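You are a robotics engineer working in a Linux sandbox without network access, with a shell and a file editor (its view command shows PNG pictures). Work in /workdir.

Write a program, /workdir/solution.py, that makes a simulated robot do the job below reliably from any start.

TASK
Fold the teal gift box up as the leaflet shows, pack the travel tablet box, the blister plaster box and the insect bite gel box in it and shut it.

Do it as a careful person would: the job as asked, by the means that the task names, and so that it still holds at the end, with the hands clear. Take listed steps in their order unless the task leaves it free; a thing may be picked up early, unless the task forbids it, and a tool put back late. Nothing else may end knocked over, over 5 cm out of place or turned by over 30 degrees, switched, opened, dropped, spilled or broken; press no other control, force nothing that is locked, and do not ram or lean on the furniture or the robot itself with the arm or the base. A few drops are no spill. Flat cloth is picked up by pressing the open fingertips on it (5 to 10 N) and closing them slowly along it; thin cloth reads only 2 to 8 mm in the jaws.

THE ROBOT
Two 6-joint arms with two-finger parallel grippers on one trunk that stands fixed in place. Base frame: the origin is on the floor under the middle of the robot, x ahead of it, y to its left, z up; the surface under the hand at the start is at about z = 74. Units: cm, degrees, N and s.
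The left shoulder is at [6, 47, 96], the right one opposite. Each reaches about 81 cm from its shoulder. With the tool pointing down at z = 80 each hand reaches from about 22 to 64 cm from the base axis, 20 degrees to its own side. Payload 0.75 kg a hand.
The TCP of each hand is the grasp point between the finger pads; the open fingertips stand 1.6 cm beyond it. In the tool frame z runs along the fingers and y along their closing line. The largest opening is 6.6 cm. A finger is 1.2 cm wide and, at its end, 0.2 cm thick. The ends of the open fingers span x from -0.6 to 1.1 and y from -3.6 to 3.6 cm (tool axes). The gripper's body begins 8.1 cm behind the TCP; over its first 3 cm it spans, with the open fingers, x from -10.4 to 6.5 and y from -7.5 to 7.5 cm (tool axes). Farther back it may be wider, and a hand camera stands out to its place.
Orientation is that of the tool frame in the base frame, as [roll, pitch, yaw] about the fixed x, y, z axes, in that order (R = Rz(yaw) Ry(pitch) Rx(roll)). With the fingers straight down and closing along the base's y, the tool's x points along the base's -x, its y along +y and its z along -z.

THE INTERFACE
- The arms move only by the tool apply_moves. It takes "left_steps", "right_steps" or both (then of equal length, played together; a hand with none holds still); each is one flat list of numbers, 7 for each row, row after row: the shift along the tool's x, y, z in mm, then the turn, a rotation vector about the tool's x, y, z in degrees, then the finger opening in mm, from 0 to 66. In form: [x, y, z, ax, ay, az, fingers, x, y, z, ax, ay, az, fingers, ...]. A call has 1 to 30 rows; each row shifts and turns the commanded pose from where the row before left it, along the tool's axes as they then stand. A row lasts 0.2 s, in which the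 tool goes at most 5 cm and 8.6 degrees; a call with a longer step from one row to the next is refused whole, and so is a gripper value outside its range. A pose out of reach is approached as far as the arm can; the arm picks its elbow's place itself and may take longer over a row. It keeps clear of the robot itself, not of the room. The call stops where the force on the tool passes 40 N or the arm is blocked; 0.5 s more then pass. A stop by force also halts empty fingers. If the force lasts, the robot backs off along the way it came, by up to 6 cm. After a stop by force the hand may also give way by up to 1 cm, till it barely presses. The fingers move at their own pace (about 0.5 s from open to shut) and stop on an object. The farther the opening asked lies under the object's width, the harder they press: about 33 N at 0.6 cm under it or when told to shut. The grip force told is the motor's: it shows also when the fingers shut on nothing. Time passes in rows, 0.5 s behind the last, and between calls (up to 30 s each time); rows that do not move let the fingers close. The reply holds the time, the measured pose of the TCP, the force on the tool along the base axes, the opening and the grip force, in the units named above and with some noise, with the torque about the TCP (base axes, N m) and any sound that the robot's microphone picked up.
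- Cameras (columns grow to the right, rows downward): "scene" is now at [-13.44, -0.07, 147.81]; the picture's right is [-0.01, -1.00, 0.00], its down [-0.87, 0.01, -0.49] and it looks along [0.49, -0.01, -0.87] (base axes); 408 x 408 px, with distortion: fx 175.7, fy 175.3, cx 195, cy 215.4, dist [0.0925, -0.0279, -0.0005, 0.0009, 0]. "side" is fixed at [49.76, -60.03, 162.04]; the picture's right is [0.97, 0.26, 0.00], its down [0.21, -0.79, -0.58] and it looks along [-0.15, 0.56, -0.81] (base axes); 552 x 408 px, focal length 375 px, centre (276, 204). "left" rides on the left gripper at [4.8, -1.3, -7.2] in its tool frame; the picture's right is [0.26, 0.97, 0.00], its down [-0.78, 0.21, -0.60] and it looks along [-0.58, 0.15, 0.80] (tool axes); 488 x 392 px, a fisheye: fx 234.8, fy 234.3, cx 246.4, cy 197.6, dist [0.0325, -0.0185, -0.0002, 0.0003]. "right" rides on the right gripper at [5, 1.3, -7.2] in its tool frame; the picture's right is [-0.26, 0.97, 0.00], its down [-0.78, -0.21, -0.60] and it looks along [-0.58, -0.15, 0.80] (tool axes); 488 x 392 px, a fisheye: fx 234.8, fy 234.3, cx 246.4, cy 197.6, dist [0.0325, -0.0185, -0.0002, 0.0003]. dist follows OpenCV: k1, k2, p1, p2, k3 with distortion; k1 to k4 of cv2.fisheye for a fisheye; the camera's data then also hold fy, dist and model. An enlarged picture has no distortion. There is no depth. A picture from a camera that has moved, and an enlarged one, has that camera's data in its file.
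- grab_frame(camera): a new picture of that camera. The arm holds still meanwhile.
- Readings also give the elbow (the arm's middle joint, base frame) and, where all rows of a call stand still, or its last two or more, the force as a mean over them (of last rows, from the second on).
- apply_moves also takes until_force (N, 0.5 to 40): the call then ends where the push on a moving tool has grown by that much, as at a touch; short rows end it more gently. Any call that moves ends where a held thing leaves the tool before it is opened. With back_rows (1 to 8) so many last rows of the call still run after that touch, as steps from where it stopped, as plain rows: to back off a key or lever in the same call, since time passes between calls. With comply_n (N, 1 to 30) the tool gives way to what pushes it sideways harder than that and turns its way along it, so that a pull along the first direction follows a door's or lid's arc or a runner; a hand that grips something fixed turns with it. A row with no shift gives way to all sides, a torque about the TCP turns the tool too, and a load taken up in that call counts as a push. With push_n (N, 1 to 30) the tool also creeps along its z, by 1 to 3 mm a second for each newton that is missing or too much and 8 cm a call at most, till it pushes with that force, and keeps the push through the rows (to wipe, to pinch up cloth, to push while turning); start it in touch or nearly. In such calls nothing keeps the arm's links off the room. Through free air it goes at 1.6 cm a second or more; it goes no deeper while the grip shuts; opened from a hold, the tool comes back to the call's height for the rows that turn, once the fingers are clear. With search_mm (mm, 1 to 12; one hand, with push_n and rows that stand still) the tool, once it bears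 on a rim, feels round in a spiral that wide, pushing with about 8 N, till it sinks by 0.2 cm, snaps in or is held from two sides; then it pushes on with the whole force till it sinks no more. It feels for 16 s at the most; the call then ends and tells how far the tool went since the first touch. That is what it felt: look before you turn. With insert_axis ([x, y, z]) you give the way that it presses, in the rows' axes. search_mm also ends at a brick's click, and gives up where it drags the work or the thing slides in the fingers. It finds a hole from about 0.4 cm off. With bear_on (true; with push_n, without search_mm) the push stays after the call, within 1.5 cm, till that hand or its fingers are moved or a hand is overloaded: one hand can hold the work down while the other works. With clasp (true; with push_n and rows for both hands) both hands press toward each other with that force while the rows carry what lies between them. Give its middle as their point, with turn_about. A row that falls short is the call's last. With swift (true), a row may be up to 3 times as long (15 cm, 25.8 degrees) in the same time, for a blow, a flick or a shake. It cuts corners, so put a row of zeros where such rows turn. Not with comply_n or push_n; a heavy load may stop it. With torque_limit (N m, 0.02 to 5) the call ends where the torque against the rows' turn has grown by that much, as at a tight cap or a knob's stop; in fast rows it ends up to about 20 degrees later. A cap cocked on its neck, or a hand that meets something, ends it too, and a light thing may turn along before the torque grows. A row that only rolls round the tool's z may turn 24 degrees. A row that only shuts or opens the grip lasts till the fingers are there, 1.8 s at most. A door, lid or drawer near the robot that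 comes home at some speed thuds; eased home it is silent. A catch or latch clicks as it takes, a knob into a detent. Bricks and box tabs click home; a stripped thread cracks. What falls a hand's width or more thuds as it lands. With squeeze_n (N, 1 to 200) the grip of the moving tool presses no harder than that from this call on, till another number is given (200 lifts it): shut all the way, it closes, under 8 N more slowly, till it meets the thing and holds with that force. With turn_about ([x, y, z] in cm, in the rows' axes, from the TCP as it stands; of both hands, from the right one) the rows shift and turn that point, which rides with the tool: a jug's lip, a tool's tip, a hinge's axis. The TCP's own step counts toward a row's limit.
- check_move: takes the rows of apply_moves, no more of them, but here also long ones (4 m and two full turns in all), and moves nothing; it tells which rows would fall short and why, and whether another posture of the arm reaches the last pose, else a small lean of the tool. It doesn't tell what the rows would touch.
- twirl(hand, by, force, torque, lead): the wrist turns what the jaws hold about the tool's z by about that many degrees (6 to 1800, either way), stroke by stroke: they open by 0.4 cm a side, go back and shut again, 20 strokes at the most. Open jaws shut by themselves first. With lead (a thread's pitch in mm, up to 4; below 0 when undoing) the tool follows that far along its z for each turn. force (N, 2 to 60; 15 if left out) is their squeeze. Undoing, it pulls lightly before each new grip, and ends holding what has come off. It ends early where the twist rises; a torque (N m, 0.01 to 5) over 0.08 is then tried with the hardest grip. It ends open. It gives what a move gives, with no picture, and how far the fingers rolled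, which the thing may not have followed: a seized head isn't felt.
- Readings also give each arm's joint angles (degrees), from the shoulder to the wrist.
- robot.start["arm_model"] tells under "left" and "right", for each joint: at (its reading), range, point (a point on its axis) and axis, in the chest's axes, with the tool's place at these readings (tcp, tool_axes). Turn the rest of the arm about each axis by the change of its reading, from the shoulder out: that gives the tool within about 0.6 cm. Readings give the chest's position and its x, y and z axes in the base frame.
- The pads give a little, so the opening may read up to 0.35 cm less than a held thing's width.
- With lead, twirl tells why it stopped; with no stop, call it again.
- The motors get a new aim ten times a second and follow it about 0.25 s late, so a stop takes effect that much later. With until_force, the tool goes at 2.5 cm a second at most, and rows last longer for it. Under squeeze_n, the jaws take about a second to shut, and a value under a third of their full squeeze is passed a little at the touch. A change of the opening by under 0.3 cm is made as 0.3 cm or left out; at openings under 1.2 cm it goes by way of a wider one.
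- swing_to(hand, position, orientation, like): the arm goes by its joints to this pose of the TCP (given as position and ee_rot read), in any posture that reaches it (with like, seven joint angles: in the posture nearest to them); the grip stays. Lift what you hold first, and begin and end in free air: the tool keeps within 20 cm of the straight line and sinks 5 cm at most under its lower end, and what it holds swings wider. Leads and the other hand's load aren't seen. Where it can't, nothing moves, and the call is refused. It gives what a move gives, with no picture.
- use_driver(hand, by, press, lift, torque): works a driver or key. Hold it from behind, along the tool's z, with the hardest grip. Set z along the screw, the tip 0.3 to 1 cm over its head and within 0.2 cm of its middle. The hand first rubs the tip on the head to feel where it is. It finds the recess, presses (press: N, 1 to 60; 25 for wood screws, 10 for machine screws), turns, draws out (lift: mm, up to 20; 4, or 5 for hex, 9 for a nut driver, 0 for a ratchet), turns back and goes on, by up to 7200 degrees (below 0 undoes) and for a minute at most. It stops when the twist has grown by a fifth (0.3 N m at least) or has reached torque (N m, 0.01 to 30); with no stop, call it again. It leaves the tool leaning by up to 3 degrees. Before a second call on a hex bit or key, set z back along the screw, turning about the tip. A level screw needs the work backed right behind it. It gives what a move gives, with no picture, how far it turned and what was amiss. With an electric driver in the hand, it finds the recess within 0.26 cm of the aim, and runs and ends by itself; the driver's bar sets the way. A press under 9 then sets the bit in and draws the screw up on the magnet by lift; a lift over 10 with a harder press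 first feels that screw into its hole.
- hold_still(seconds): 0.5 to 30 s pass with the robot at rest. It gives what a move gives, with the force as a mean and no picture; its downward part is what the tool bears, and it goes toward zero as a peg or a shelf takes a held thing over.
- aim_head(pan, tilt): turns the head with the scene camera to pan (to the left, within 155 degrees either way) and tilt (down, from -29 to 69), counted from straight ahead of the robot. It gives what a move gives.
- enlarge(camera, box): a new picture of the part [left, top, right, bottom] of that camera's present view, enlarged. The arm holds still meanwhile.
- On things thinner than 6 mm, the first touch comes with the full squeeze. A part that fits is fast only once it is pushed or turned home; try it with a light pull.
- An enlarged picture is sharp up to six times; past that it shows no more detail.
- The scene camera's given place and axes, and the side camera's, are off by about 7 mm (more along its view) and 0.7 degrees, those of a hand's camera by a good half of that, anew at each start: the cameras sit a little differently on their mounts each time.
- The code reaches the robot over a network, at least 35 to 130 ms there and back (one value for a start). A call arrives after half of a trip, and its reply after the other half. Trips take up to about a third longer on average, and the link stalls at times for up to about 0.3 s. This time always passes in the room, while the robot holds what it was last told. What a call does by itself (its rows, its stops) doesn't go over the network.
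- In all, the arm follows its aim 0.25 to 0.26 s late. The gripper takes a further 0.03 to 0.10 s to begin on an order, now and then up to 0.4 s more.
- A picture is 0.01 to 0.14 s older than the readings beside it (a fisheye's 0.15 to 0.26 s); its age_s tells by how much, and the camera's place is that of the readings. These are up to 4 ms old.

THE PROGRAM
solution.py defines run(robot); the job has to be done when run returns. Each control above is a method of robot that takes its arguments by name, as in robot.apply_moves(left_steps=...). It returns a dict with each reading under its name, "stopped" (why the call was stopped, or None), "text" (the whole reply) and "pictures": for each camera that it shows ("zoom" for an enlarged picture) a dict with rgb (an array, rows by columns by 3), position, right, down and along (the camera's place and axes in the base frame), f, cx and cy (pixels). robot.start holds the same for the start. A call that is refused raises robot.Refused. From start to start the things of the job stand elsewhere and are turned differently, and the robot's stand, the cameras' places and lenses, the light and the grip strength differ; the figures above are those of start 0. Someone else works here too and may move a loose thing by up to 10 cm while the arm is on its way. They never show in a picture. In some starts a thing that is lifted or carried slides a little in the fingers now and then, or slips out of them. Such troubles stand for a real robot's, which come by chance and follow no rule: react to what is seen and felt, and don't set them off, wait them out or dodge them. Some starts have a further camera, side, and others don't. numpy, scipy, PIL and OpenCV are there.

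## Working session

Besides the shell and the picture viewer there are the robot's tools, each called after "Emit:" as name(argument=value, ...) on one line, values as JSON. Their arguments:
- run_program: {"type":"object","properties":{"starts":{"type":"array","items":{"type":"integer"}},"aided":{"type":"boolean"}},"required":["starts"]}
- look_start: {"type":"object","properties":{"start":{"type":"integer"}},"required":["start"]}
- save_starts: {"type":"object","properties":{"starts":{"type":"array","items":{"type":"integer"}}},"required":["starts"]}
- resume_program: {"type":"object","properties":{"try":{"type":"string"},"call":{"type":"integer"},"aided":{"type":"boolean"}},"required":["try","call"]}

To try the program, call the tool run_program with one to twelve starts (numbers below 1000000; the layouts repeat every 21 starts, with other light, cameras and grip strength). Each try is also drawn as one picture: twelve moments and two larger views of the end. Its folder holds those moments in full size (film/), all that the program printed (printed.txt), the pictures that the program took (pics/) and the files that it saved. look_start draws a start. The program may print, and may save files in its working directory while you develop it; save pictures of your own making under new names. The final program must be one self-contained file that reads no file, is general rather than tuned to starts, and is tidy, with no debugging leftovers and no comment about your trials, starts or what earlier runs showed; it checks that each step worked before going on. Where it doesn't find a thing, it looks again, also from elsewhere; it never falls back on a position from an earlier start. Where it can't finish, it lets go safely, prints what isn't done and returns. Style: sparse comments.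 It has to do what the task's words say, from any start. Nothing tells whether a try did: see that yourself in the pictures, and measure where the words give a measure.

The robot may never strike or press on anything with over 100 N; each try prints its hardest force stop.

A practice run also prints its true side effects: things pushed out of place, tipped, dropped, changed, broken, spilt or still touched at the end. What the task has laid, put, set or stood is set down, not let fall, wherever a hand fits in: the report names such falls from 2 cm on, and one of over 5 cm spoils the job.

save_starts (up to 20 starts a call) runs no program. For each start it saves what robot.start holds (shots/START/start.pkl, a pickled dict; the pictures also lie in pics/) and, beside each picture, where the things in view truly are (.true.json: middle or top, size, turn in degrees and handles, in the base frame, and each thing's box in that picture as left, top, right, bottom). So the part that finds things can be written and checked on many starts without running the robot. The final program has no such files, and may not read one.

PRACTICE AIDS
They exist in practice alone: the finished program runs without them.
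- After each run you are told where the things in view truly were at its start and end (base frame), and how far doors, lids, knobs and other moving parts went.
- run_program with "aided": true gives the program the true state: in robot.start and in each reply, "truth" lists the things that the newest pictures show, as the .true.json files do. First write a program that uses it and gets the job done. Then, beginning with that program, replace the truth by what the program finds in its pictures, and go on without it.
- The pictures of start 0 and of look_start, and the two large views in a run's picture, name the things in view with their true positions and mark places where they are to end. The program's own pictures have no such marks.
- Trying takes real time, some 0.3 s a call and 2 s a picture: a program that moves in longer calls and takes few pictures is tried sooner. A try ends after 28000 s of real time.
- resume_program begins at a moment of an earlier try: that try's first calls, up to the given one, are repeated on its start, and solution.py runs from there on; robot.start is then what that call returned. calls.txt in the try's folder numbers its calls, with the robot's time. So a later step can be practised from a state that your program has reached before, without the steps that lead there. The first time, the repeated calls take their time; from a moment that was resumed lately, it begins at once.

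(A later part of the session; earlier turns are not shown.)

Emit:
run_program(starts=[2], aided=true)

```text
start 2: the program ran to its end; ended at 51 s after 31 calls; force stops 0; side effects: none; picture: runs/048_start2/film.png
truly, at the start (base frame, cm): teal gift box middle [46.1, -2.9, 74.1], turned -172.0 degrees; travel tablet box middle [46.4, 24.7, 74.9], turned -97.0 degrees; teal gift box inside top [46.1, -3.1, 74.3], turned -172.0 degrees; blister plaster box middle [56.5, 35.1, 74.8], turned 12.0 degrees; insect bite gel box middle [62.9, -39.7, 75.0], turned 103.0 degrees; teal gift box inner wall middle [43.9, 12.4, 74.1], turned to 0.0 degrees (shut 90.0, open 0.0); teal gift box wall top middle [44.3, 9.8, 74.1], turned to -0.0 degrees (shut 90.0, open 0.0); teal gift box front wall middle [44.7, 7.1, 74.1], turned to -0.0 degrees (shut 90.0, open 0.0); teal gift box right front ear middle [33.7, 5.7, 74.1], turned to -0.0 degrees (shut 90.0, open 0.0); teal gift box left front ear middle [55.6, 8.8, 74.1], turned to -0.0 degrees (shut 90.0, open 0.0); teal gift box right back ear middle [36.5, -14.4, 74.1], turned to 0.0 degrees (shut 90.0, open 0.0); teal gift box right side middle [35.1, -4.4, 74.1], turned to 0.0 degrees (shut 90.0, open 0.0); teal gift box right lid wing middle [38.9, -24.0, 74.1], turned to 0.0 degrees (shut 90.0, open 0.0); teal gift box back wall middle [47.4, -12.9, 74.1], turned to -0.0 degrees (shut 90.0, open 0.0); teal gift box left side middle [57.0, -1.4, 74.1], turned to 0.0 degrees (shut 90.0, open 0.0); teal gift box lid middle [48.8, -22.4, 74.1], turned to 0.0 degrees (shut 90.0, open 0.0)
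truly, at the end (base frame, cm): teal gift box middle [46.1, -2.9, 74.1], turned -172.0 degrees; travel tablet box middle [46.4, 24.7, 74.9], turned -97.0 degrees; teal gift box inside top [46.1, -3.1, 74.3], turned -172.0 degrees; blister plaster box middle [56.5, 35.1, 74.8], turned 12.0 degrees; insect bite gel box middle [62.9, -39.7, 75.0], turned 103.0 degrees; teal gift box right lid wing middle [38.9, -24.0, 74.1], turned to 0.0 degrees (shut 90.0, open 0.0); teal gift box lid flap middle [50.0, -31.4, 74.1], turned to 0.0 degrees (shut 90.0, open 0.0); teal gift box lid middle [48.8, -22.4, 74.1], turned to 0.0 degrees (shut 90.0, open 0.0); teal gift box right back ear middle [36.5, -14.4, 74.1], turned to 0.0 degrees (shut 90.0, open 0.0); teal gift box inner wall middle [43.9, 12.4, 74.1], turned to 0.0 degrees (shut 90.0, open 0.0); teal gift box back wall middle [47.4, -12.9, 74.1], turned to -0.0 degrees (shut 90.0, open 0.0); teal gift box wall top middle [44.3, 9.8, 74.1], turned to -0.0 degrees (shut 90.0, open 0.0); teal gift box left lid wing middle [58.7, -21.3, 74.1], turned to 0.0 degrees (shut 90.0, open 0.0); teal gift box front wall middle [44.7, 7.1, 74.1], turned to -0.0 degrees (shut 90.0, open 0.0); teal gift box right front ear middle [33.7, 5.7, 74.1], turned to -0.0 degrees (shut 90.0, open 0.0); teal gift box right side middle [35.1, -4.4, 74.1], turned to 0.0 degrees (shut 90.0, open 0.0)
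truly, parts that move: teal gift box inner wall turns from 90 (shut) to 0 (open) degrees: 0 at the start, 0 to 0 on the way, 0 at the end; teal gift box wall top turns from 90 (shut) to 0 (open) degrees: -0 at the start, -0 to -0 on the way, -0 at the end; teal gift box front wall turns from 90 (shut) to 0 (open) degrees: -0 at the start, -0 to -0 on the way, -0 at the end; teal gift box right front ear turns from 90 (shut) to 0 (open) degrees: -0 at the start, -0 to -0 on the way, -0 at the end; teal gift box left front ear turns from 90 (shut) to 0 (open) degrees: -0 at the start, -0 to -0 on the way, -0 at the end; teal gift box right back ear turns from 90 (shut) to 0 (open) degrees: 0 at the start, 0 to 0 on the way, 0 at the end; teal gift box right side turns from 90 (shut) to 0 (open) degrees: 0 at the start, 0 to 0 on the way, 0 at the end; teal gift box right lid wing turns from 90 (shut) to 0 (open) degrees: 0 at the start, 0 to 0 on the way, 0 at the end
== setup
look1     box[0.0 0.0 0.0]
[-0.18  0.18  0.07  0.25 -0.77 -1.31 -0.18 -0.08  0.1   0.08 -0.08 -0.02 -0.   -0.11 -0.8  -0.23  0.39  0.15  0.42 -0.24] [0.19 0.21 0.08 0.07 0.27 0.21] 6 12
[-0.98 -0.07 -0.76  3.48  0.64 -0.87 -0.09 -0.14 -0.11 -0.07  0.02 -0.03 -0.04  0.01  0.33  0.03 -0.05  0.02 -0.15  0.5 ] [0.12 0.07 0.03 0.08 0.21 0.21] 6 12
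look2     box[0.0 0.0 0.0]
CHECKPOINT setup call 31
== make_room
Traceback (most recent call last):
  File "solution.py", line 1139, in out_of_way
    return not self.in_way(carton) and self.grasp(self.nearer_arm(carton), carton)
               ~~~~~~~~~~~^^^^^^^^
  File "solution.py", line 1116, in in_way
    return any(cv2.pointPolygonTest(self.zone(), p[:2].tolist(), True) > -0.5 for p in carton.corners())
  File "solution.py", line 1116, in <genexpr>
    return any(cv2.pointPolygonTest(self.zone(), p[:2].tolist(), True) > -0.5 for p in carton.corners())
                                    ~~~~~~~~~^^
  File "solution.py", line 1113, in zone
    return cv2.convexHull(np.float32(points)[:, :2])
           ~~~~~~~~~~~~~~^^^^^^^^^^^^^^^^^^^^^^^^^^^
cv2.error: OpenCV(4.12.0) /io/opencv/modules/imgproc/src/convhull.cpp:143: error: (-215:Assertion failed) total >= 0 && (depth == CV_32F || depth == CV_32S) in function 'convexHull'

{'rw': 0, 'FL': 0, 'LID': 0, 'rbe': 0, 'IW': 0, 'BW': 0, 'WT': 0, 'lw': 0, 'FW': 0, 'rfe': 0, 'RS': 0}
```

```bash
cd /workdir && ls && ls dev && wc -l dev/*.py && cat dev/a_base.py dev/b_arm.py
```

```text
dev
dev_bak_047
pics
runs
shots
solution.py
start0
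v
a_base.py
an1.py
an2.py
an3.py
an4.py
an5.py
an6.py
b_arm.py
build.py
c_box.py
c_see.py
d_fold.py
d_job0.py
d_pack.py
e1.py
e2.py
e_job.py
exp1.py
fit0.py
h1.py
h2.py
h3.py
h4.py
h5.py
h6.py
h7.py
harness.py
kin.py
off.py
x_dbg.py
x_eyes.py
   63 dev/a_base.py
   38 dev/an1.py
   29 dev/an2.py
   37 dev/an3.py
   18 dev/an4.py
   12 dev/an5.py
   16 dev/an6.py
  254 dev/b_arm.py
    3 dev/build.py
   34 dev/c_box.py
  139 dev/c_see.py
  339 dev/d_fold.py
   25 dev/d_job0.py
   68 dev/d_pack.py
   54 dev/e1.py
    3 dev/e2.py
  175 dev/e_job.py
   38 dev/exp1.py
   56 dev/fit0.py
   16 dev/h1.py
   12 dev/h2.py
   34 dev/h3.py
    6 dev/h4.py
   10 dev/h5.py
   10 dev/h6.py
   29 dev/h7.py
   67 dev/harness.py
   30 dev/kin.py
    6 dev/off.py
   90 dev/x_dbg.py
   62 dev/x_eyes.py
 1773 total
"""Folds the teal gift box, packs the three cartons and shuts it.  Units: cm, degrees, N."""
import re

import cv2
import numpy as np
from scipy.ndimage import map_coordinates
from scipy.optimize import least_squares
from scipy.spatial.transform import Rotation

TABLE = 74.0
CARD = 0.3
X, Y, Z = np.eye(3)


class Failed(Exception):
    pass


class Stopped(Failed):
    pass


def vec(*values):
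    return np.array(values, float)


def unit(v):
    v = np.asarray(v, float)
    return v / np.linalg.norm(v, axis=-1, keepdims=True)


def sin(a):
    return np.sin(np.radians(a))


def cos(a):
    return np.cos(np.radians(a))


def atan2(y, x):
    return np.degrees(np.arctan2(y, x))


def wrap(a):
    return (a + 180) % 360 - 180


def rot(v):
    return cv2.Rodrigues(np.radians(np.asarray(v, float)))[0]


def rotvec(R):
    return Rotation.from_matrix(R).as_rotvec(degrees=True)


def tool_frame(z, x):
    z = unit(z)
    x = unit(x - z * (z @ x))
    return np.column_stack([x, np.cross(z, x), z])


def polar(radius, angle):
    return vec(radius * cos(angle), radius * sin(angle))
# ---------------------------------------------------------------- arms

JOINTS = [0, 1, 3, 4, 5, 6]
LOW = vec(-170, -100, 5, -170, -100, -170)
HIGH = vec(170, 69.5, 175, 170, 122, 170)
TIP = vec(0.55, 0, 1.6)
SAG = vec(0.2, 0.183, 0.18, 0.7, 0.4, 0.7)
FRICTION = vec(0.13, 0.5, 0.5, 0.22, 0.24, 0.2)
LOAD_FRICTION = vec(0, 0.09, 0, 0, 0, 0)


class Chain:
    """Kinematics of one arm; err holds joint zeros (6), shoulder shift (3), tilt (2) and link lengths (3)."""

    def __init__(self, shoulder, err=np.zeros(14)):
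        self.sign = -np.sign(shoulder[1])
        self.zero = err[:6]
        self.origin = shoulder + err[6:9]
        self.base = rot([err[9], err[10], 0])
        self.upper = vec(5.955, 0, 30 + err[11])
        self.fore, self.hand = 30 + err[12], 19.97 + err[13]

    def links(self, q):
        q = q + self.zero
        R, p, axes, points = self.base, self.origin, [], []
        for angle, axis, step in zip(q, [Z * self.sign, Y, Y, Z * self.sign, Y, Z * self.sign],
                                     [0 * Z, self.upper, 0 * Z, self.fore * Z, 0 * Z, self.hand * Z]):
            axes.append(R @ axis)
            points.append(p)
            R = R @ rot(axis * angle)
            p = p + R @ step
        return p, R, np.array(axes), np.array(points)

    def pose(self, q):
        return self.links(q)[:2]

    def joints(self, p, R, near=None):
        w = self.base.T @ (p - R[:, 2] * self.hand - self.origin)
        upper, reach = np.linalg.norm(self.upper), np.linalg.norm(w)
        c = (reach ** 2 - upper ** 2 - self.fore ** 2) / (2 * upper * self.fore)
        if abs(c) > 1:
            return None
        bend, offset = np.degrees(np.arccos(c)), atan2(self.upper[0], self.upper[2])
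        waist = atan2(w[1], w[0])
        lift = atan2(np.hypot(w[0], w[1]), w[2]) - atan2(self.fore * sin(bend), upper + self.fore * c) - offset
        M = (self.base @ rot(Z * waist) @ rot(Y * (lift + bend + offset))).T @ R
        q = vec(waist * self.sign, lift, bend + offset, atan2(M[1, 2], M[0, 2]) * self.sign,
                atan2(np.hypot(M[0, 2], M[1, 2]), M[2, 2]), atan2(M[2, 1], -M[2, 0]) * self.sign) - self.zero
        if near is not None:
            q = near + wrap(q - near)
        return q

    def load(self, q, force=(0, 0, 0)):
        """Joint torques (N m) from the arm's weight and from pressing with that force."""
        p, R, axes, P = self.links(q)
        masses = [(1, 0.79, P[1] + 0.68 * (P[2] - P[1])), (2, 0.73, P[2] + 0.62 * (P[4] - P[2])),
                  (4, 0.115, P[4] + 4.7 * R[:, 2]), (5, 0.6, p - 10 * R[:, 2] - 0.8 * R[:, 0])]
        torque = np.cross(axes, p + R @ TIP - P) @ np.asarray(force) * -0.01
        for link, mass, centre in masses:
            torque[:link + 1] += (np.cross(axes, centre - P)[:, 2] * -0.0981 * mass)[:link + 1]
        return torque


class Pose:
    """The point midway between the fingertips, the tool's axes, the opening and the force to press with."""

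    def __init__(self, tip, R, width, force=(0, 0, 0)):
        self.tip, self.R, self.width, self.force = np.asarray(tip, float), R, width, np.asarray(force, float)

    def moved(self, shift=(0, 0, 0), width=None, force=None):
        return Pose(self.tip + shift, self.R, self.width if width is None else width,
                    self.force if force is None else force)

    def blend(self, other, t):
        return Pose(self.tip + t * (other.tip - self.tip), self.R @ rot(t * rotvec(self.R.T @ other.R)),
                    self.width + t * (other.width - self.width), self.force + t * (other.force - self.force))


class Arm:
    """Turns true fingertip poses into commands that allow for the sag and friction of the joints."""

    def __init__(self, name, start):
        self.name = name
        self.shoulder = np.array(start['arm_model'][name]['point'][1]) + np.round(start['chest position'])
        self.nominal = self.true = Chain(self.shoulder)
        self.mount = np.zeros(6)
        self.trim = {1: np.zeros(6), -1: np.zeros(6)}
        self.read(start)
        self.command = self.q.copy()
        self.aim = self.pose()

    def read(self, reply):
        n = self.name
        self.reading = (np.array(reply[n + '_position']),
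                        Rotation.from_euler('xyz', reply[n + '_ee_rot'], degrees=True).as_matrix())
        self.q = np.array(reply[n + '_joint angles'])[JOINTS]
        fine = self.nominal.joints(*self.reading, near=self.q)
        if fine is not None and np.abs(fine - self.q).max() < 0.3:
            self.q = np.clip(fine, self.q - 0.05, self.q + 0.05)
        self.width = reply[n + '_width']
        self.force = np.array(reply[n + '_contact_force'])

    def pose(self):
        p, R = self.true.pose(self.q)
        return Pose(p + R @ TIP, R, self.width)

    def solve(self, pose, near=None):
        return self.true.joints(pose.tip - pose.R @ TIP, pose.R, near)

    def reaches(self, pose, margin=0.0):
        q = self.solve(pose)
        return q is not None and bool(np.all(q > LOW + margin) and np.all(q < HIGH - margin) and q[4] > 8)

    def commands(self, poses):
        """Joint commands for a run of poses, and the way in which each joint last moves."""
        at, out, way = self.q, [], np.zeros(6)
        for pose in poses:
            q = self.solve(pose, at)
            if q is None or np.any(q < LOW - 3) or np.any(q > HIGH + 3):
                raise Failed('a pose is out of reach of the %s arm' % self.name)
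            torque = self.nominal.load(q, pose.force)
            way = np.where(np.abs(q - at) > 0.02, np.sign(q - at), way)
            band = FRICTION + LOAD_FRICTION * np.abs(torque)
            trim = np.where(way > 0, self.trim[1], np.where(way < 0, self.trim[-1], (self.trim[1] + self.trim[-1]) / 2))
            out.append(np.clip(q - SAG * torque + way * band + trim, LOW - 4, HIGH + vec(4, 0.4, 2, 4, 3, 4)))
            at = np.where(np.abs(q - at) > 0.02, q, at)
        return out, way, q

    def row(self, before, after, width):
        (p, R), (p1, R1) = self.nominal.pose(before), self.nominal.pose(after)
        return vec(*(10 * R.T @ (p1 - p)), *rotvec(R.T @ R1), 10 * np.clip(width, 0, 6.6))

    def learn(self, way, wanted, before):
        for sign in (1, -1):
            moved = (way == sign) & (sign * (self.q - before) > 0.15)
            self.trim[sign] = np.clip(self.trim[sign] + 0.5 * moved * (wanted - self.q), -0.7, 0.7)


class Rig:
    """Both arms and the cameras."""

    def __init__(self, robot):
        self.robot = robot
        self.arms = {n: Arm(n, robot.start) for n in ('left', 'right')}
        self.last = robot.start

    def take(self, reply):
        self.last = reply
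        for arm in self.arms.values():
            if arm.name + '_position' in reply:
                arm.read(reply)
        return reply

    def swing(self, arm, pose):
        q = arm.solve(pose)
        q = q - SAG * arm.nominal.load(q)
        p, R = arm.nominal.pose(q)
        angles = Rotation.from_matrix(R).as_euler('xyz', degrees=True)
        self.take(self.robot.swing_to(hand=arm.name, position=p.tolist(), orientation=angles.tolist(),
                                      like=np.insert(q, 2, 0).tolist()))
        arm.command, arm.aim = q, pose.moved(width=arm.aim.width)

    def move(self, paths, step=2.0, learn=False, **options):
        """Plays lists of poses (one list an arm, all of one length), at most `step` cm a row."""
        runs = {arm: [] for arm in paths}
        at = {arm: arm.aim for arm in paths}
        for goals in zip(*paths.values()):
            goals = dict(zip(paths, goals))
            size = max(max(np.linalg.norm(g.tip - at[a].tip), np.linalg.norm(rotvec(at[a].R.T @ g.R)) / 2.5,
                           np.linalg.norm(g.force - at[a].force) / 10)
                       for a, g in goals.items())
            count = max(1, int(np.ceil(size / step)))
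            for arm, goal in goals.items():
                runs[arm] += [at[arm].blend(goal, (i + 1) / count) for i in range(count)]
            at = goals
        if step > 0.6:
            for arm, run in runs.items():
                end, prior = run[-1], ([arm.aim] + run)[-2]
                run[-1:] = [prior.blend(end, t) for t in (0.7, 0.93, 1)]
        plans = {arm: arm.commands(run) for arm, run in runs.items()}
        before = {arm: arm.q for arm in paths}
        self.play({arm: [(q, p.width) for q, p in zip(plans[arm][0], runs[arm])] for arm in paths}, options)
        for arm, (_, way, wanted) in plans.items():
            arm.aim = at[arm]
            if learn:
                arm.learn(way, wanted, before[arm])

    def play(self, queue, options):
        """Sends joint commands as rows, halving those that are too long."""
        while any(queue.values()):
            rows, i = {arm: [] for arm in queue}, 0
            while i < min(30, len(next(iter(queue.values())))):
                last = {arm: todo[i - 1][0] if i else arm.command for arm, todo in queue.items()}
                row = {arm: arm.row(last[arm], *todo[i]) for arm, todo in queue.items()}
                if any(np.linalg.norm(r[:3]) > 48 or np.linalg.norm(r[3:6]) > 8.3 for r in row.values()):
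                    for arm, todo in queue.items():
                        todo.insert(i, ((last[arm] + todo[i][0]) / 2, todo[i][1]))
                    continue
                for arm in queue:
                    rows[arm] += row[arm].tolist()
                i += 1
            stopped = self.take(self.robot.apply_moves(**{a.name + '_steps': r for a, r in rows.items()},
                                                       **options))['stopped']
            if stopped:
                self.recover(queue, stopped, i)
                continue
            for arm, todo in queue.items():
                arm.command = todo[i - 1][0]
                del todo[:i]

    def recover(self, queue, reason, sent):
        """A stop relaxes both arms: the idle one presses again, and a slip in the jaws does not end the move."""
        idle = {a: [(a.command, a.aim.width)] * 2 for a in self.arms.values() if a not in queue and a.aim.force.any()}
        for arm in self.arms.values():
            arm.command = arm.q - SAG * arm.nominal.load(arm.q) + (arm.trim[1] + arm.trim[-1]) / 2
        self.play(idle, {})
        if 'left the tool' not in reason:
            for arm in queue:
                arm.aim = arm.pose()
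            raise Stopped(reason)
        row = re.search(r'row (\d+)', reason)
        for todo in queue.values():
            del todo[:min(int(row[1]) - 1 if row else sent, len(todo) - 1)]

    def travel(self, *goals):
        """Goes by the joints through free air to (arm, pose) goals."""
        paths = {}
        for arm, goal in goals:
            start, end = arm.solve(arm.aim, arm.q), arm.solve(goal)
            if end is None:
                raise Failed('a pose is out of reach of the %s arm' % arm.name)
            paths[arm] = []
            for t in np.linspace(0, 1, 7)[1:-1]:
                p, R = arm.true.pose((arm.q if start is None else start) * (1 - t) + end * t)
                pose = arm.aim.blend(goal, t)
                bent = Pose(p + R @ TIP, R, pose.width)
                bent = bent.moved(Z * max(0, pose.tip[2] - bent.tip[2]))
                paths[arm].append(bent if arm.reaches(bent) else Pose(p + R @ TIP, R, pose.width))
            paths[arm].append(goal)
        self.move(paths, 2.8, learn=True)

    def go(self, arm, *poses, step=2.0, learn=False, **options):
        self.move({arm: list(poses)}, step, learn, **options)

    def settle(self, *arms, tolerance=0.12):
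        """Corrects what is left between aim and reading; for hands in free air."""
        for _ in range(3):
            off = [a for a in arms if np.linalg.norm(a.pose().tip - a.aim.tip) > tolerance]
            if not off:
                break
            self.move({a: [a.aim] * 2 for a in off}, 0.5, learn=True)

    def look(self, camera):
        return self.take(self.robot.grab_frame(camera=camera))['pictures'][camera]
```

```bash
cd /workdir && cat dev/c_box.py dev/c_see.py dev/x_dbg.py dev/x_eyes.py dev/e2.py
```

```text
# ---------------------------------------------------------------- the things

HINGES = ([('side', s) for s in (-1, 1)] + [('ear', s, e) for s in (-1, 1) for e in (-1, 1)]
          + ['front', 'top', 'inner', 'back', 'lid', 'flap'] + [('wing', s) for s in (-1, 1)])


class Box:
    """The base's frame: u toward the robot, v toward the lid, so mirrored when the lid lies to the left."""

    def __init__(self, centre, yaw, angles=None):
        self.c, self.yaw = vec(centre[0], centre[1], TABLE), yaw
        self.angles = dict(angles or dict.fromkeys(HINGES, 0.0))
        self.flip = 1 if cos(yaw) < 0 else -1
        self.A = rot(Z * yaw) @ np.diag([self.flip, 1, 1])

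    def at(self, *p):
        return self.c + self.A @ vec(*p)

    def dir(self, *p):
        return self.A @ vec(*p)

    def placed(self, centre, yaw):
        return Box(centre, yaw, self.angles)


class Carton:
    def __init__(self, name, size):
        self.name, self.size = name, vec(*size)
        self.c = self.axis = None

    def corners(self):
        across = np.cross(Z, self.axis)
        return np.array([self.c + a * self.axis * self.size[0] / 2 + b * across * self.size[1] / 2
                         for a, b in ((1, 1), (1, -1), (-1, -1), (-1, 1))])
# ---------------------------------------------------------------- cameras

class View:
    """A picture with its camera's pose."""

    def __init__(self, picture):
        self.pic = picture
        self.rgb = picture['rgb'].astype(np.float32)
        u, _, v = np.linalg.svd(np.column_stack([picture['right'], picture['down'], picture['along']]))
        self.p, self.R = np.array(picture['position'], float), u @ v

    def project(self, points, p=None, R=None):
        pic = self.pic
        x, y, z = ((points - (self.p if p is None else p)) @ (self.R if R is None else R)).T
        k = pic.get('dist')
        if pic.get('model') == 'fisheye':
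            r = np.hypot(x, y) + 1e-9
            t = np.minimum(np.arctan2(r, z), 1.45)
            s = t * (1 + t * t * (k[0] + t * t * (k[1] + t * t * (k[2] + t * t * k[3])))) / r
            u, v = x * s, y * s
        else:
            u, v = x / np.maximum(z, 0.1), y / np.maximum(z, 0.1)
            if k is not None:
                r2 = np.minimum(u * u + v * v, 3.0)
                s = 1 + r2 * (k[0] + r2 * (k[1] + r2 * k[4]))
                u, v = (u * s + 2 * k[2] * u * v + k[3] * (r2 + 2 * u * u),
                        v * s + k[2] * (r2 + 2 * v * v) + 2 * k[3] * u * v)
        return np.stack([pic['cx'] - 0.5 + pic['f'] * u, pic['cy'] - 0.5 + pic.get('fy', pic['f']) * v], -1)

    def sample(self, image, points):
        uv = self.project(points.reshape(-1, 3)).astype(np.float32).reshape(points.shape[:-1] + (2,))
        return cv2.remap(image, uv[..., 0], uv[..., 1], cv2.INTER_LINEAR)


RIM = [[(0, -17.65), (4.55, -17.65)], [(4.7, -17.92), (6.5, -17.92)], [(6.65, -17.63), (8.15, -17.63), (8.35, -13.15)],
       [(8.9, -13.15), (12.2, -13.15), (13.22, -11.2), (13.22, -7.3)], [(13.45, -7.3), (13.45, 7.3)],
       [(13.3, 7.3), (13.3, 10.8), (12.25, 12.7), (8.9, 12.7)],
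       [(11.0, 15.1), (12.3, 17.4), (12.3, 24.4), (8.4, 25.9)], [(7.8, 26.9), (6.6, 30.7), (0, 30.7)]]


def flat_rim():
    points, normals = [], []
    for line in RIM:
        for a, b in zip(np.array(line, float), np.array(line[1:], float)):
            length, d = np.linalg.norm(b - a), unit(b - a)
            for t in np.linspace(0.3, length - 0.3, int(length / 0.5)):
                for s in (1, -1):
                    points.append([s * (a[0] + d[0] * t), a[1] + d[1] * t, 0.15])
                    normals.append([s * d[1], -d[0], 0])
    return np.array(points), np.array(normals)


def fit_flat(view, points, normals, reach=30):
    """The camera pose that lays the blank's rim on its teal edges, and that pose's information matrix."""
    rgb = view.rgb
    total = rgb.sum(2) + 1
    teal = cv2.GaussianBlur((rgb[..., 1] - rgb[..., 0]) / 255, (0, 0), 0.7)
    inner = (((rgb[..., 1] - rgb[..., 0]) / total > 0.08) & (total > 100)).astype(np.float32)
    outer = ((rgb[..., 0] >= rgb[..., 1] * 0.93) & (total > 270)).astype(np.float32)
    p, R = view.p.copy(), view.R.copy()
    prior = np.diag([1, 1, 1, 0.1, 0.1, 0.1])
    for span in [s for s in (30, 30, 20, 12, 8, 5, 3, 3) if s <= reach]:
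        uv = view.project(points, p, R)
        along = unit(view.project(points + 0.05 * np.cross(Z, normals), p, R) - uv + 1e-9)
        n = view.project(points + 0.05 * normals, p, R) - uv
        n = unit(n - along * (n * along).sum(1)[:, None] + 1e-9)
        s = np.arange(-span - 3, span + 3.01, 0.5)
        line = uv[:, None] + n[:, None] * s[None, :, None]
        T, I, O = (map_coordinates(a, [line[..., 1], line[..., 0]], order=1) for a in (teal, inner, outer))
        drop = T[:, 5:-7] - T[:, 7:-5]
        score = drop * (I[:, :-12] > 0.9) * (O[:, 12:] > 0.9)
        i, k = np.arange(len(uv)), np.clip(score.argmax(1), 1, score.shape[1] - 2)
        a, b, c = drop[i, k - 1], drop[i, k], drop[i, k + 1]
        ok = (score[i, k] > 0.015) & (b >= a) & (b >= c) & (unit(points - p) @ R[:, 2] > 0.2)
        if ok.sum() < 40:
            return None
        seen = (uv + n * (s[6:-6][k] + 0.25 * (a - c) / np.minimum(a - 2 * b + c, -1e-6))[:, None])[ok]
        sigma = max(span / 5, 0.5)
        for _ in range(3):
            def miss(x):
                return ((view.project(points[ok], p + x[:3], rot(x[3:]) @ R) - seen) * n[ok]).sum(1)
            r = miss(np.zeros(6))
            J = np.array([(miss(0.01 * e) - r) / 0.01 for e in np.eye(6)]).T
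            w = 1 / (sigma ** 2 + r ** 2)
            info = J.T @ (J * w[:, None])
            x = -np.linalg.solve(info + prior, J.T @ (w * r) + prior @ np.r_[p - view.p, rotvec(R @ view.R.T)])
            p, R = p + x[:3], rot(x[3:]) @ R
    if np.median(np.abs(r)) > 0.7:
        return None
    return p, R, info


def camera_in_tool(view, reading):
    return reading[1].T @ (view.p - reading[0]), reading[1].T @ view.R


def fingertip_rays(view, reading, width):
    """Camera-frame rays to the outer corner of each fingertip, with that corner's place in the tool frame."""
    p, R = reading
    found = []
    for side in (-1, 1):
        corner = vec(1.03, side * (width / 2 + 0.12), 1.6)
        x, y = np.meshgrid(np.arange(-1.5, 2.8, 0.02), corner[1] + np.arange(-1.5, 1.5, 0.02))
        grey = view.sample(view.rgb.max(2), np.stack([x, y, np.full_like(x, 1.6)], -1) @ R.T + p)
        dark, bright = np.percentile(grey, 8), np.percentile(grey[:, -40:], 5)
        if bright < 1.8 * dark:
            continue
        _, labels, stats, _ = cv2.connectedComponentsWithStats((grey < (dark + bright) / 2).astype(np.uint8))
        finger = labels == 1 + stats[1:, 4].argmax()
        end = finger & (x > x[finger].max() - 0.05)
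        seen = vec(x[finger].max(), y[end].mean(), 1.6)
        if np.linalg.norm(seen - corner) < 1.3:
            found.append((unit(view.R.T @ (R @ seen + p - view.p)), corner))
    return found


ARM_SPREAD = vec(1, 1, 1, 3, 2, 3, 0.4, 0.4, 0.4, 0.3, 0.3, 0.15, 0.15, 0.1, 0.4, 0.4, 0.4, 0.4, 0.4, 0.4)


def calibrate(arm, shots, tips):
    """Fits the arm's errors to camera poses found from the blank; returns the misfit at the fingertips."""
    floor = np.diag(vec(0.08, 0.08, 0.08, 0.3, 0.3, 0.3) ** 2)
    weights = [np.linalg.cholesky(np.linalg.inv(4 * np.linalg.inv(info + 1e-3 * np.eye(6)) + floor)).T
               for *_, info in shots]

    def misses(x):
        chain, out = Chain(arm.shoulder, x[:14]), []
        for q, (cp, cR), p, R, _ in shots:
            tp, tR = chain.pose(q)
            out.append(np.r_[tp + tR @ (cp + x[14:17]) - p, rotvec(tR @ rot(x[17:]) @ cR @ R.T)])
        return out

    def residuals(x):
        rays = [(unit(corner - cp - x[14:17]) - rot(x[17:]) @ cR @ ray) / 0.004 for ray, corner, (cp, cR) in tips]
        return np.concatenate([w @ m for w, m in zip(weights, misses(x))] + rays + [x / ARM_SPREAD])

    x = least_squares(residuals, np.zeros(20), loss='soft_l1', f_scale=2, x_scale=ARM_SPREAD, max_nfev=25).x
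    arm.true, arm.mount, arm.errors = Chain(arm.shoulder, x[:14]), x[14:], x
    return np.array(misses(x))
# ---- debugging helpers
import pickle, os, traceback
np.set_printoptions(precision=2, suppress=True, linewidth=200)
SHORT = {'back wall':'BW','lid':'LID','left back ear':'lbe','right back ear':'rbe','left front ear':'lfe','right front ear':'rfe','left lid wing':'lw','right lid wing':'rw','left side':'LS','right side':'RS','inner wall':'IW','wall top':'WT','front wall':'FW','lid flap':'FL'}
SNAPS = []
def truth(rig):
    return {t['name']: t for t in rig.last.get('truth') or []}
def true_box(rig):
    T = truth(rig); b = T['teal gift box']; c = np.array(b['centre']); c[2] = TABLE
    return c, b['yaw']
def fine_box(rig):
    T = truth(rig); c, yaw = true_box(rig)
    spots = {'right side': (8.65, 0), 'left side': (-8.65, 0), 'front wall': (0, -7.65), 'back wall': (0, 7.65)}
    A = angles(rig)
    if abs(A.get('FW', 9)) < 2: spots['wall top'] = (0, -12.45)
    if abs(A.get('BW', 9)) < 2: spots['lid'] = (0, 12.45)
    if abs(A.get('BW', 9)) < 2 and abs(A.get('LID', 9)) < 2: spots['lid flap'] = (0, 26.77)
    P = [((0, 0), c[:2])] + [(p, T['teal gift box ' + n]['pivot'][:2]) for n, p in spots.items() if 'teal gift box ' + n in T]
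    a, b = (np.array([complex(*x[i]) for x in P]) for i in (0, 1))
    if len(P) < 3: return c, yaw
    r = ((b - b.mean()) * np.conj(a - a.mean())).sum(); r /= abs(r); m = b.mean() - r * a.mean()
    return vec(m.real, m.imag, TABLE), np.degrees(np.angle(r))
def angles(rig):
    return {SHORT[n[14:]]: t['now'] for n, t in truth(rig).items() if 'now' in t}
def say(rig, tag, *arms, only=None):
    T = truth(rig); b = T.get('teal gift box')
    s = ' '.join(f'{k}={v:.0f}' for k, v in sorted(angles(rig).items()) if abs(v) > 0.7 and (only is None or k in only))
    e = ' '.join(f'{a.name[0]}err={a.pose().tip - a.aim.tip} F={a.force.round()} w={a.width}' for a in arms)
    snd = [l for l in rig.last['text'].split('\n') if 'sound' in l or 'click' in l or 'hear' in l]
    print(f"{tag:8s}", (*b['centre'], b['yaw'], b['tilt']) if b else '', s, e, *snd)
def snap(rig, tag, point, half=14, camera='side'):
    pics = rig.robot.start['pictures'] if not hasattr(rig, 'pics0') else rig.pics0
    v = View(pics[camera]); uv = v.project(np.array([point]))[0]
    r = half * v.pic['f'] / np.linalg.norm(point - v.p); h, w = v.rgb.shape[:2]
    box = [int(max(0, uv[0] - r * w / h)), int(max(0, uv[1] - r)), int(min(w, uv[0] + r * w / h)), int(min(h, uv[1] + r))]
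    keep(tag, rig.take(rig.robot.enlarge(camera=camera, box=box))['pictures']['zoom']['rgb'])
def keep(tag, rgb):
    im = cv2.resize(np.ascontiguousarray(rgb[..., ::-1]).astype(np.uint8), (400, 320), interpolation=cv2.INTER_AREA)
    im = (255 * (im / 255.) ** 0.8).astype(np.uint8)
    cv2.putText(im, tag, (4, 16), 0, 0.55, (0, 0, 255), 2); SNAPS.append(im)
    for s in range((len(SNAPS) - 1) // 12, (len(SNAPS) - 1) // 12 + 1):
        ims = SNAPS[s * 12:s * 12 + 12]; ims = ims + [im * 0] * (-len(ims) % 4)
        cv2.imwrite(f'sheet{s}.png', np.vstack([np.hstack(ims[i:i + 4]) for i in range(0, len(ims), 4)]))
class Counter:
    def __init__(s, robot): s.r = robot; s.n = 0; s.start = robot.start; s.Refused = robot.Refused
    def __getattr__(s, k):
        f = getattr(s.r, k)
        def g(**a):
            out = f(**a); s.n += 1; return out
        return g
def save(name, job):
    rb = job.rig.robot; job.rig.robot = None; job.rig.pics0 = getattr(job.rig, 'pics0', rb.start['pictures'])
    import copyreg
    def plain(o):
        if isinstance(o, dict): return {k: plain(v) for k, v in o.items()}
        if isinstance(o, list): return [plain(v) for v in o]
        if type(o).__name__ in ('Job', 'Rig', 'Arm', 'Chain', 'Pose', 'Box', 'Carton', 'View'):
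            if id(o) in seen: return ('__ref__', id(o))
            seen.add(id(o)); return ('__obj__', type(o).__name__, id(o), plain(o.__dict__))
        return o
    seen = set(); pickle.dump((plain(job), rb.n), open(name + '.pkl', 'wb')); job.rig.robot = rb
    print('CHECKPOINT', name, 'call', rb.n)
def load(path, robot):
    objs = {}
    def build(o):
        if isinstance(o, dict): return {k: build(v) for k, v in o.items()}
        if isinstance(o, list): return [build(v) for v in o]
        if isinstance(o, tuple) and len(o) and isinstance(o[0], str) and o[0] == '__ref__': return objs[o[1]]
        if isinstance(o, tuple) and len(o) and isinstance(o[0], str) and o[0] == '__obj__':
            x = objs[o[2]] = object.__new__(globals()[o[1]]); x.__dict__.update(build(o[3])); return x
        return o
    d, n = pickle.load(open('/workdir/runs/' + path + '.pkl', 'rb')); job = build(d)
    job.rig.robot = Counter(robot); job.rig.robot.n = n; job.rig.take(robot.start)
    return job
def tips(job, arm, crease):
    b = Box(*fine_box(job.rig)); p = arm.pose(); A = b.A @ job.box.A.T; o = A @ crease.out; y = p.R[:, 1] * np.sign(p.R[:, 1] @ o) * (p.width / 2 + 0.07)
    low = p.R[:, 0] * 0.49 * -np.sign(p.R[2, 0]); r = []
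    for s in (-1, 1):
        q = p.tip + low + s * y - (b.c + A @ (crease.origin - job.box.c)); r.append(f'({q @ o:.2f},{q[2]:.2f})')
    return ''.join(r) + f' w={p.width} g={job.rig.last[arm.name + "_gripper_force"]:.0f}'
def brief(job, tag, arm=None, crease=None):
    rig = job.rig; now = angles(rig); old = getattr(job, 'old', {}); job.old = {**old, **now}
    s = ' '.join(f'{k}={v:.0f}' for k, v in sorted(now.items()) if abs(v - old.get(k, 0)) > 0.6)
    if 'teal gift box' in truth(rig):
        c, yaw = fine_box(rig); d = job.box.A.T @ (c - job.box.c); t = truth(rig)['teal gift box']['tilt']
        s += f' box[{d[0]:.1f} {d[1]:.1f} {wrap(yaw - job.box.yaw):.1f}]' + (f' tilt {t}' if t else '')
        if crease: s += ' ' + tips(job, arm, crease)
    if arm: s += f' F={arm.force.round().astype(int)}' + ('' if crease else f' e={job.box.A.T @ (arm.pose().tip - arm.aim.tip)}')
    snd = [l for l in rig.last['text'].split('\n') if 'sound' in l or 'click' in l or 'hear' in l]
    print(f'{tag:8s}', s, *snd)
class Eyes:
    holder = None
    def note(s, tag, *a): brief(s, tag, *a)
    def mark(s, name): save(name, s)
    def on_table(s, p): return p[0] > s.edge + 7 and abs(p[1]) < 45
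    def from_truth(s):
        rig = s.rig; c, yaw = fine_box(rig); old = getattr(s, 'box', None); box = Box(c, yaw, old and old.angles)
        box.angles.update(true_angles(rig, box.flip)); s.box = box; T = truth(rig)
        for k in s.cartons:
            if k.name in T: t = T[k.name]; k.c = vec(*t['centre'][:2], t['foot_top_z'][0]); k.axis = rot(Z * t['yaw']) @ X
    def look(s):
        rig = s.rig; s.from_truth()
        v = View(rig.pics0['scene']); uv = v.project(np.array([s.box.at(0, 6, 3)]))[0]
        pic = rig.take(rig.robot.enlarge(camera='scene', box=[int(x) for x in (uv[0] - 60, uv[1] - 60, uv[0] + 60, uv[1] + 60)]))['pictures']['zoom']
        s.from_truth(); s.shots = getattr(s, 'shots', 0) + 1
        pickle.dump(dict(pic=pic, c=s.box.c, yaw=s.box.yaw, angles=s.box.angles, truth=truth(rig), q={n: (a.q, a.width) for n, a in rig.arms.items()}), open(f'look{s.shots:02d}.pkl', 'wb'))
        s.note(f'look{s.shots}')
    def confirm(s, limit=0.25):
        old = s.box; s.look()
        if np.linalg.norm(old.c - s.box.c) > limit or abs(wrap(old.yaw - s.box.yaw)) > 4 * limit: raise Stopped('the box has moved')
    def confirm_carton(s, arm, k):
        old = k.c; pic = s.rig.look(arm.name); s.from_truth(); s.wshots = getattr(s, 'wshots', 0) + 1
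        pickle.dump(dict(pic=pic, name=k.name, truth=truth(s.rig), q=arm.q, reading=arm.reading, err=arm.errors, arm=arm.name), open(f'wrist{s.wshots:02d}.pkl', 'wb'))
        if np.linalg.norm(old - k.c) > 2: raise Stopped('the carton has moved')
    def setup(s):
        rig = s.rig; rig.pics0 = rig.robot.start['pictures']
        for arm in rig.arms.values():
            sg = np.sign(arm.shoulder[1]); arm.park = Pose(vec(36, 33 * sg, 93), tool_frame(-Z, -X), 6.6)
            rig.swing(arm, arm.park)
        pic = rig.look('scene'); s.from_truth(); box = s.box
        pickle.dump(dict(pic=pic, truth=truth(rig)), open('scene.pkl', 'wb')); s.look()
        s.front, s.back = (rig.arms['left'], rig.arms['right'])[::box.flip]
        P, N = flat_rim(); P = P @ box.A.T + box.c; N = N @ box.A.T
        for arm in rig.arms.values():
            sg = np.sign(arm.shoulder[1]); shots, tips = [], []
            for dx, dy, h, tx, ty, turn in [(0, 10, 16, 0, 15, 0), (-6, 8, 10, 15, 0, -60), (2, 6, 9, 0, 35, -100), (2, 2, 10, 20, 40, -40), (-4, 0, 9, 10, 25, 50), (0, 8, 12, -5, 10, 90)]:
                z = unit([np.tan(np.radians(tx)), -sg * np.tan(np.radians(ty)), -1])
                pose = Pose(box.c + vec(dx, sg * dy, h), tool_frame(z, rot(Z * turn * sg) @ -X), 6.6)
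                while not arm.reaches(pose, 3): pose = pose.moved(unit((arm.shoulder - pose.tip) * [1, 1, 0]))
                rig.go(arm, pose, step=2.5, learn=True)
                v = View(rig.look(arm.name)); ct = camera_in_tool(v, arm.reading); f = fit_flat(v, P, N)
                pickle.dump(dict(pic=v.pic, q=arm.q, reading=arm.reading, width=arm.width, box=fine_box(rig)), open(f'cal_{arm.name}{len(shots)}_{dx}{dy}.pkl', 'wb'))
                tips += [(*x, ct) for x in fingertip_rays(v, arm.reading, arm.width)]
                if f: shots.append((arm.q, ct, *f))
            m = calibrate(arm, shots, tips); print(arm.errors, np.abs(m).mean(0), len(shots), len(tips))
            arm.aim = arm.pose(); rig.travel((arm, arm.park))
        s.look()
def true_angles(rig, flip):
    A = angles(rig); out = {}
    for k, n in (('FW', 'front'), ('WT', 'top'), ('IW', 'inner'), ('BW', 'back'), ('LID', 'lid'), ('FL', 'flap')):
        if k in A: out[n] = A[k]
    for l, side in (('l', -flip), ('r', flip)):
        for k, n in ((l.upper() + 'S', ('side', side)), (l + 'fe', ('ear', side, -1)), (l + 'be', ('ear', side, 1)), (l + 'w', ('wing', side))):
            if k in A: out[n] = A[k]
    return out
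STEPS = ['setup', 'make_room', 'centre_blank', 'fold_sides', 'fold_ears', 'fold_front', 'fold_back', 'fold_lid', 'pack', 'shut']
def run_from(job, first, last='shut'):
    try:
        for name in STEPS[STEPS.index(first):STEPS.index(last) + 1]:
            print('==', name); getattr(job, name)(); job.mark(name)
    except Exception: traceback.print_exc(limit=-4)
    print({k: round(v) for k, v in angles(job.rig).items()})
def run(robot):
    job = Job(Counter(robot)); job.edge = 28
    run_from(job, 'setup')
```

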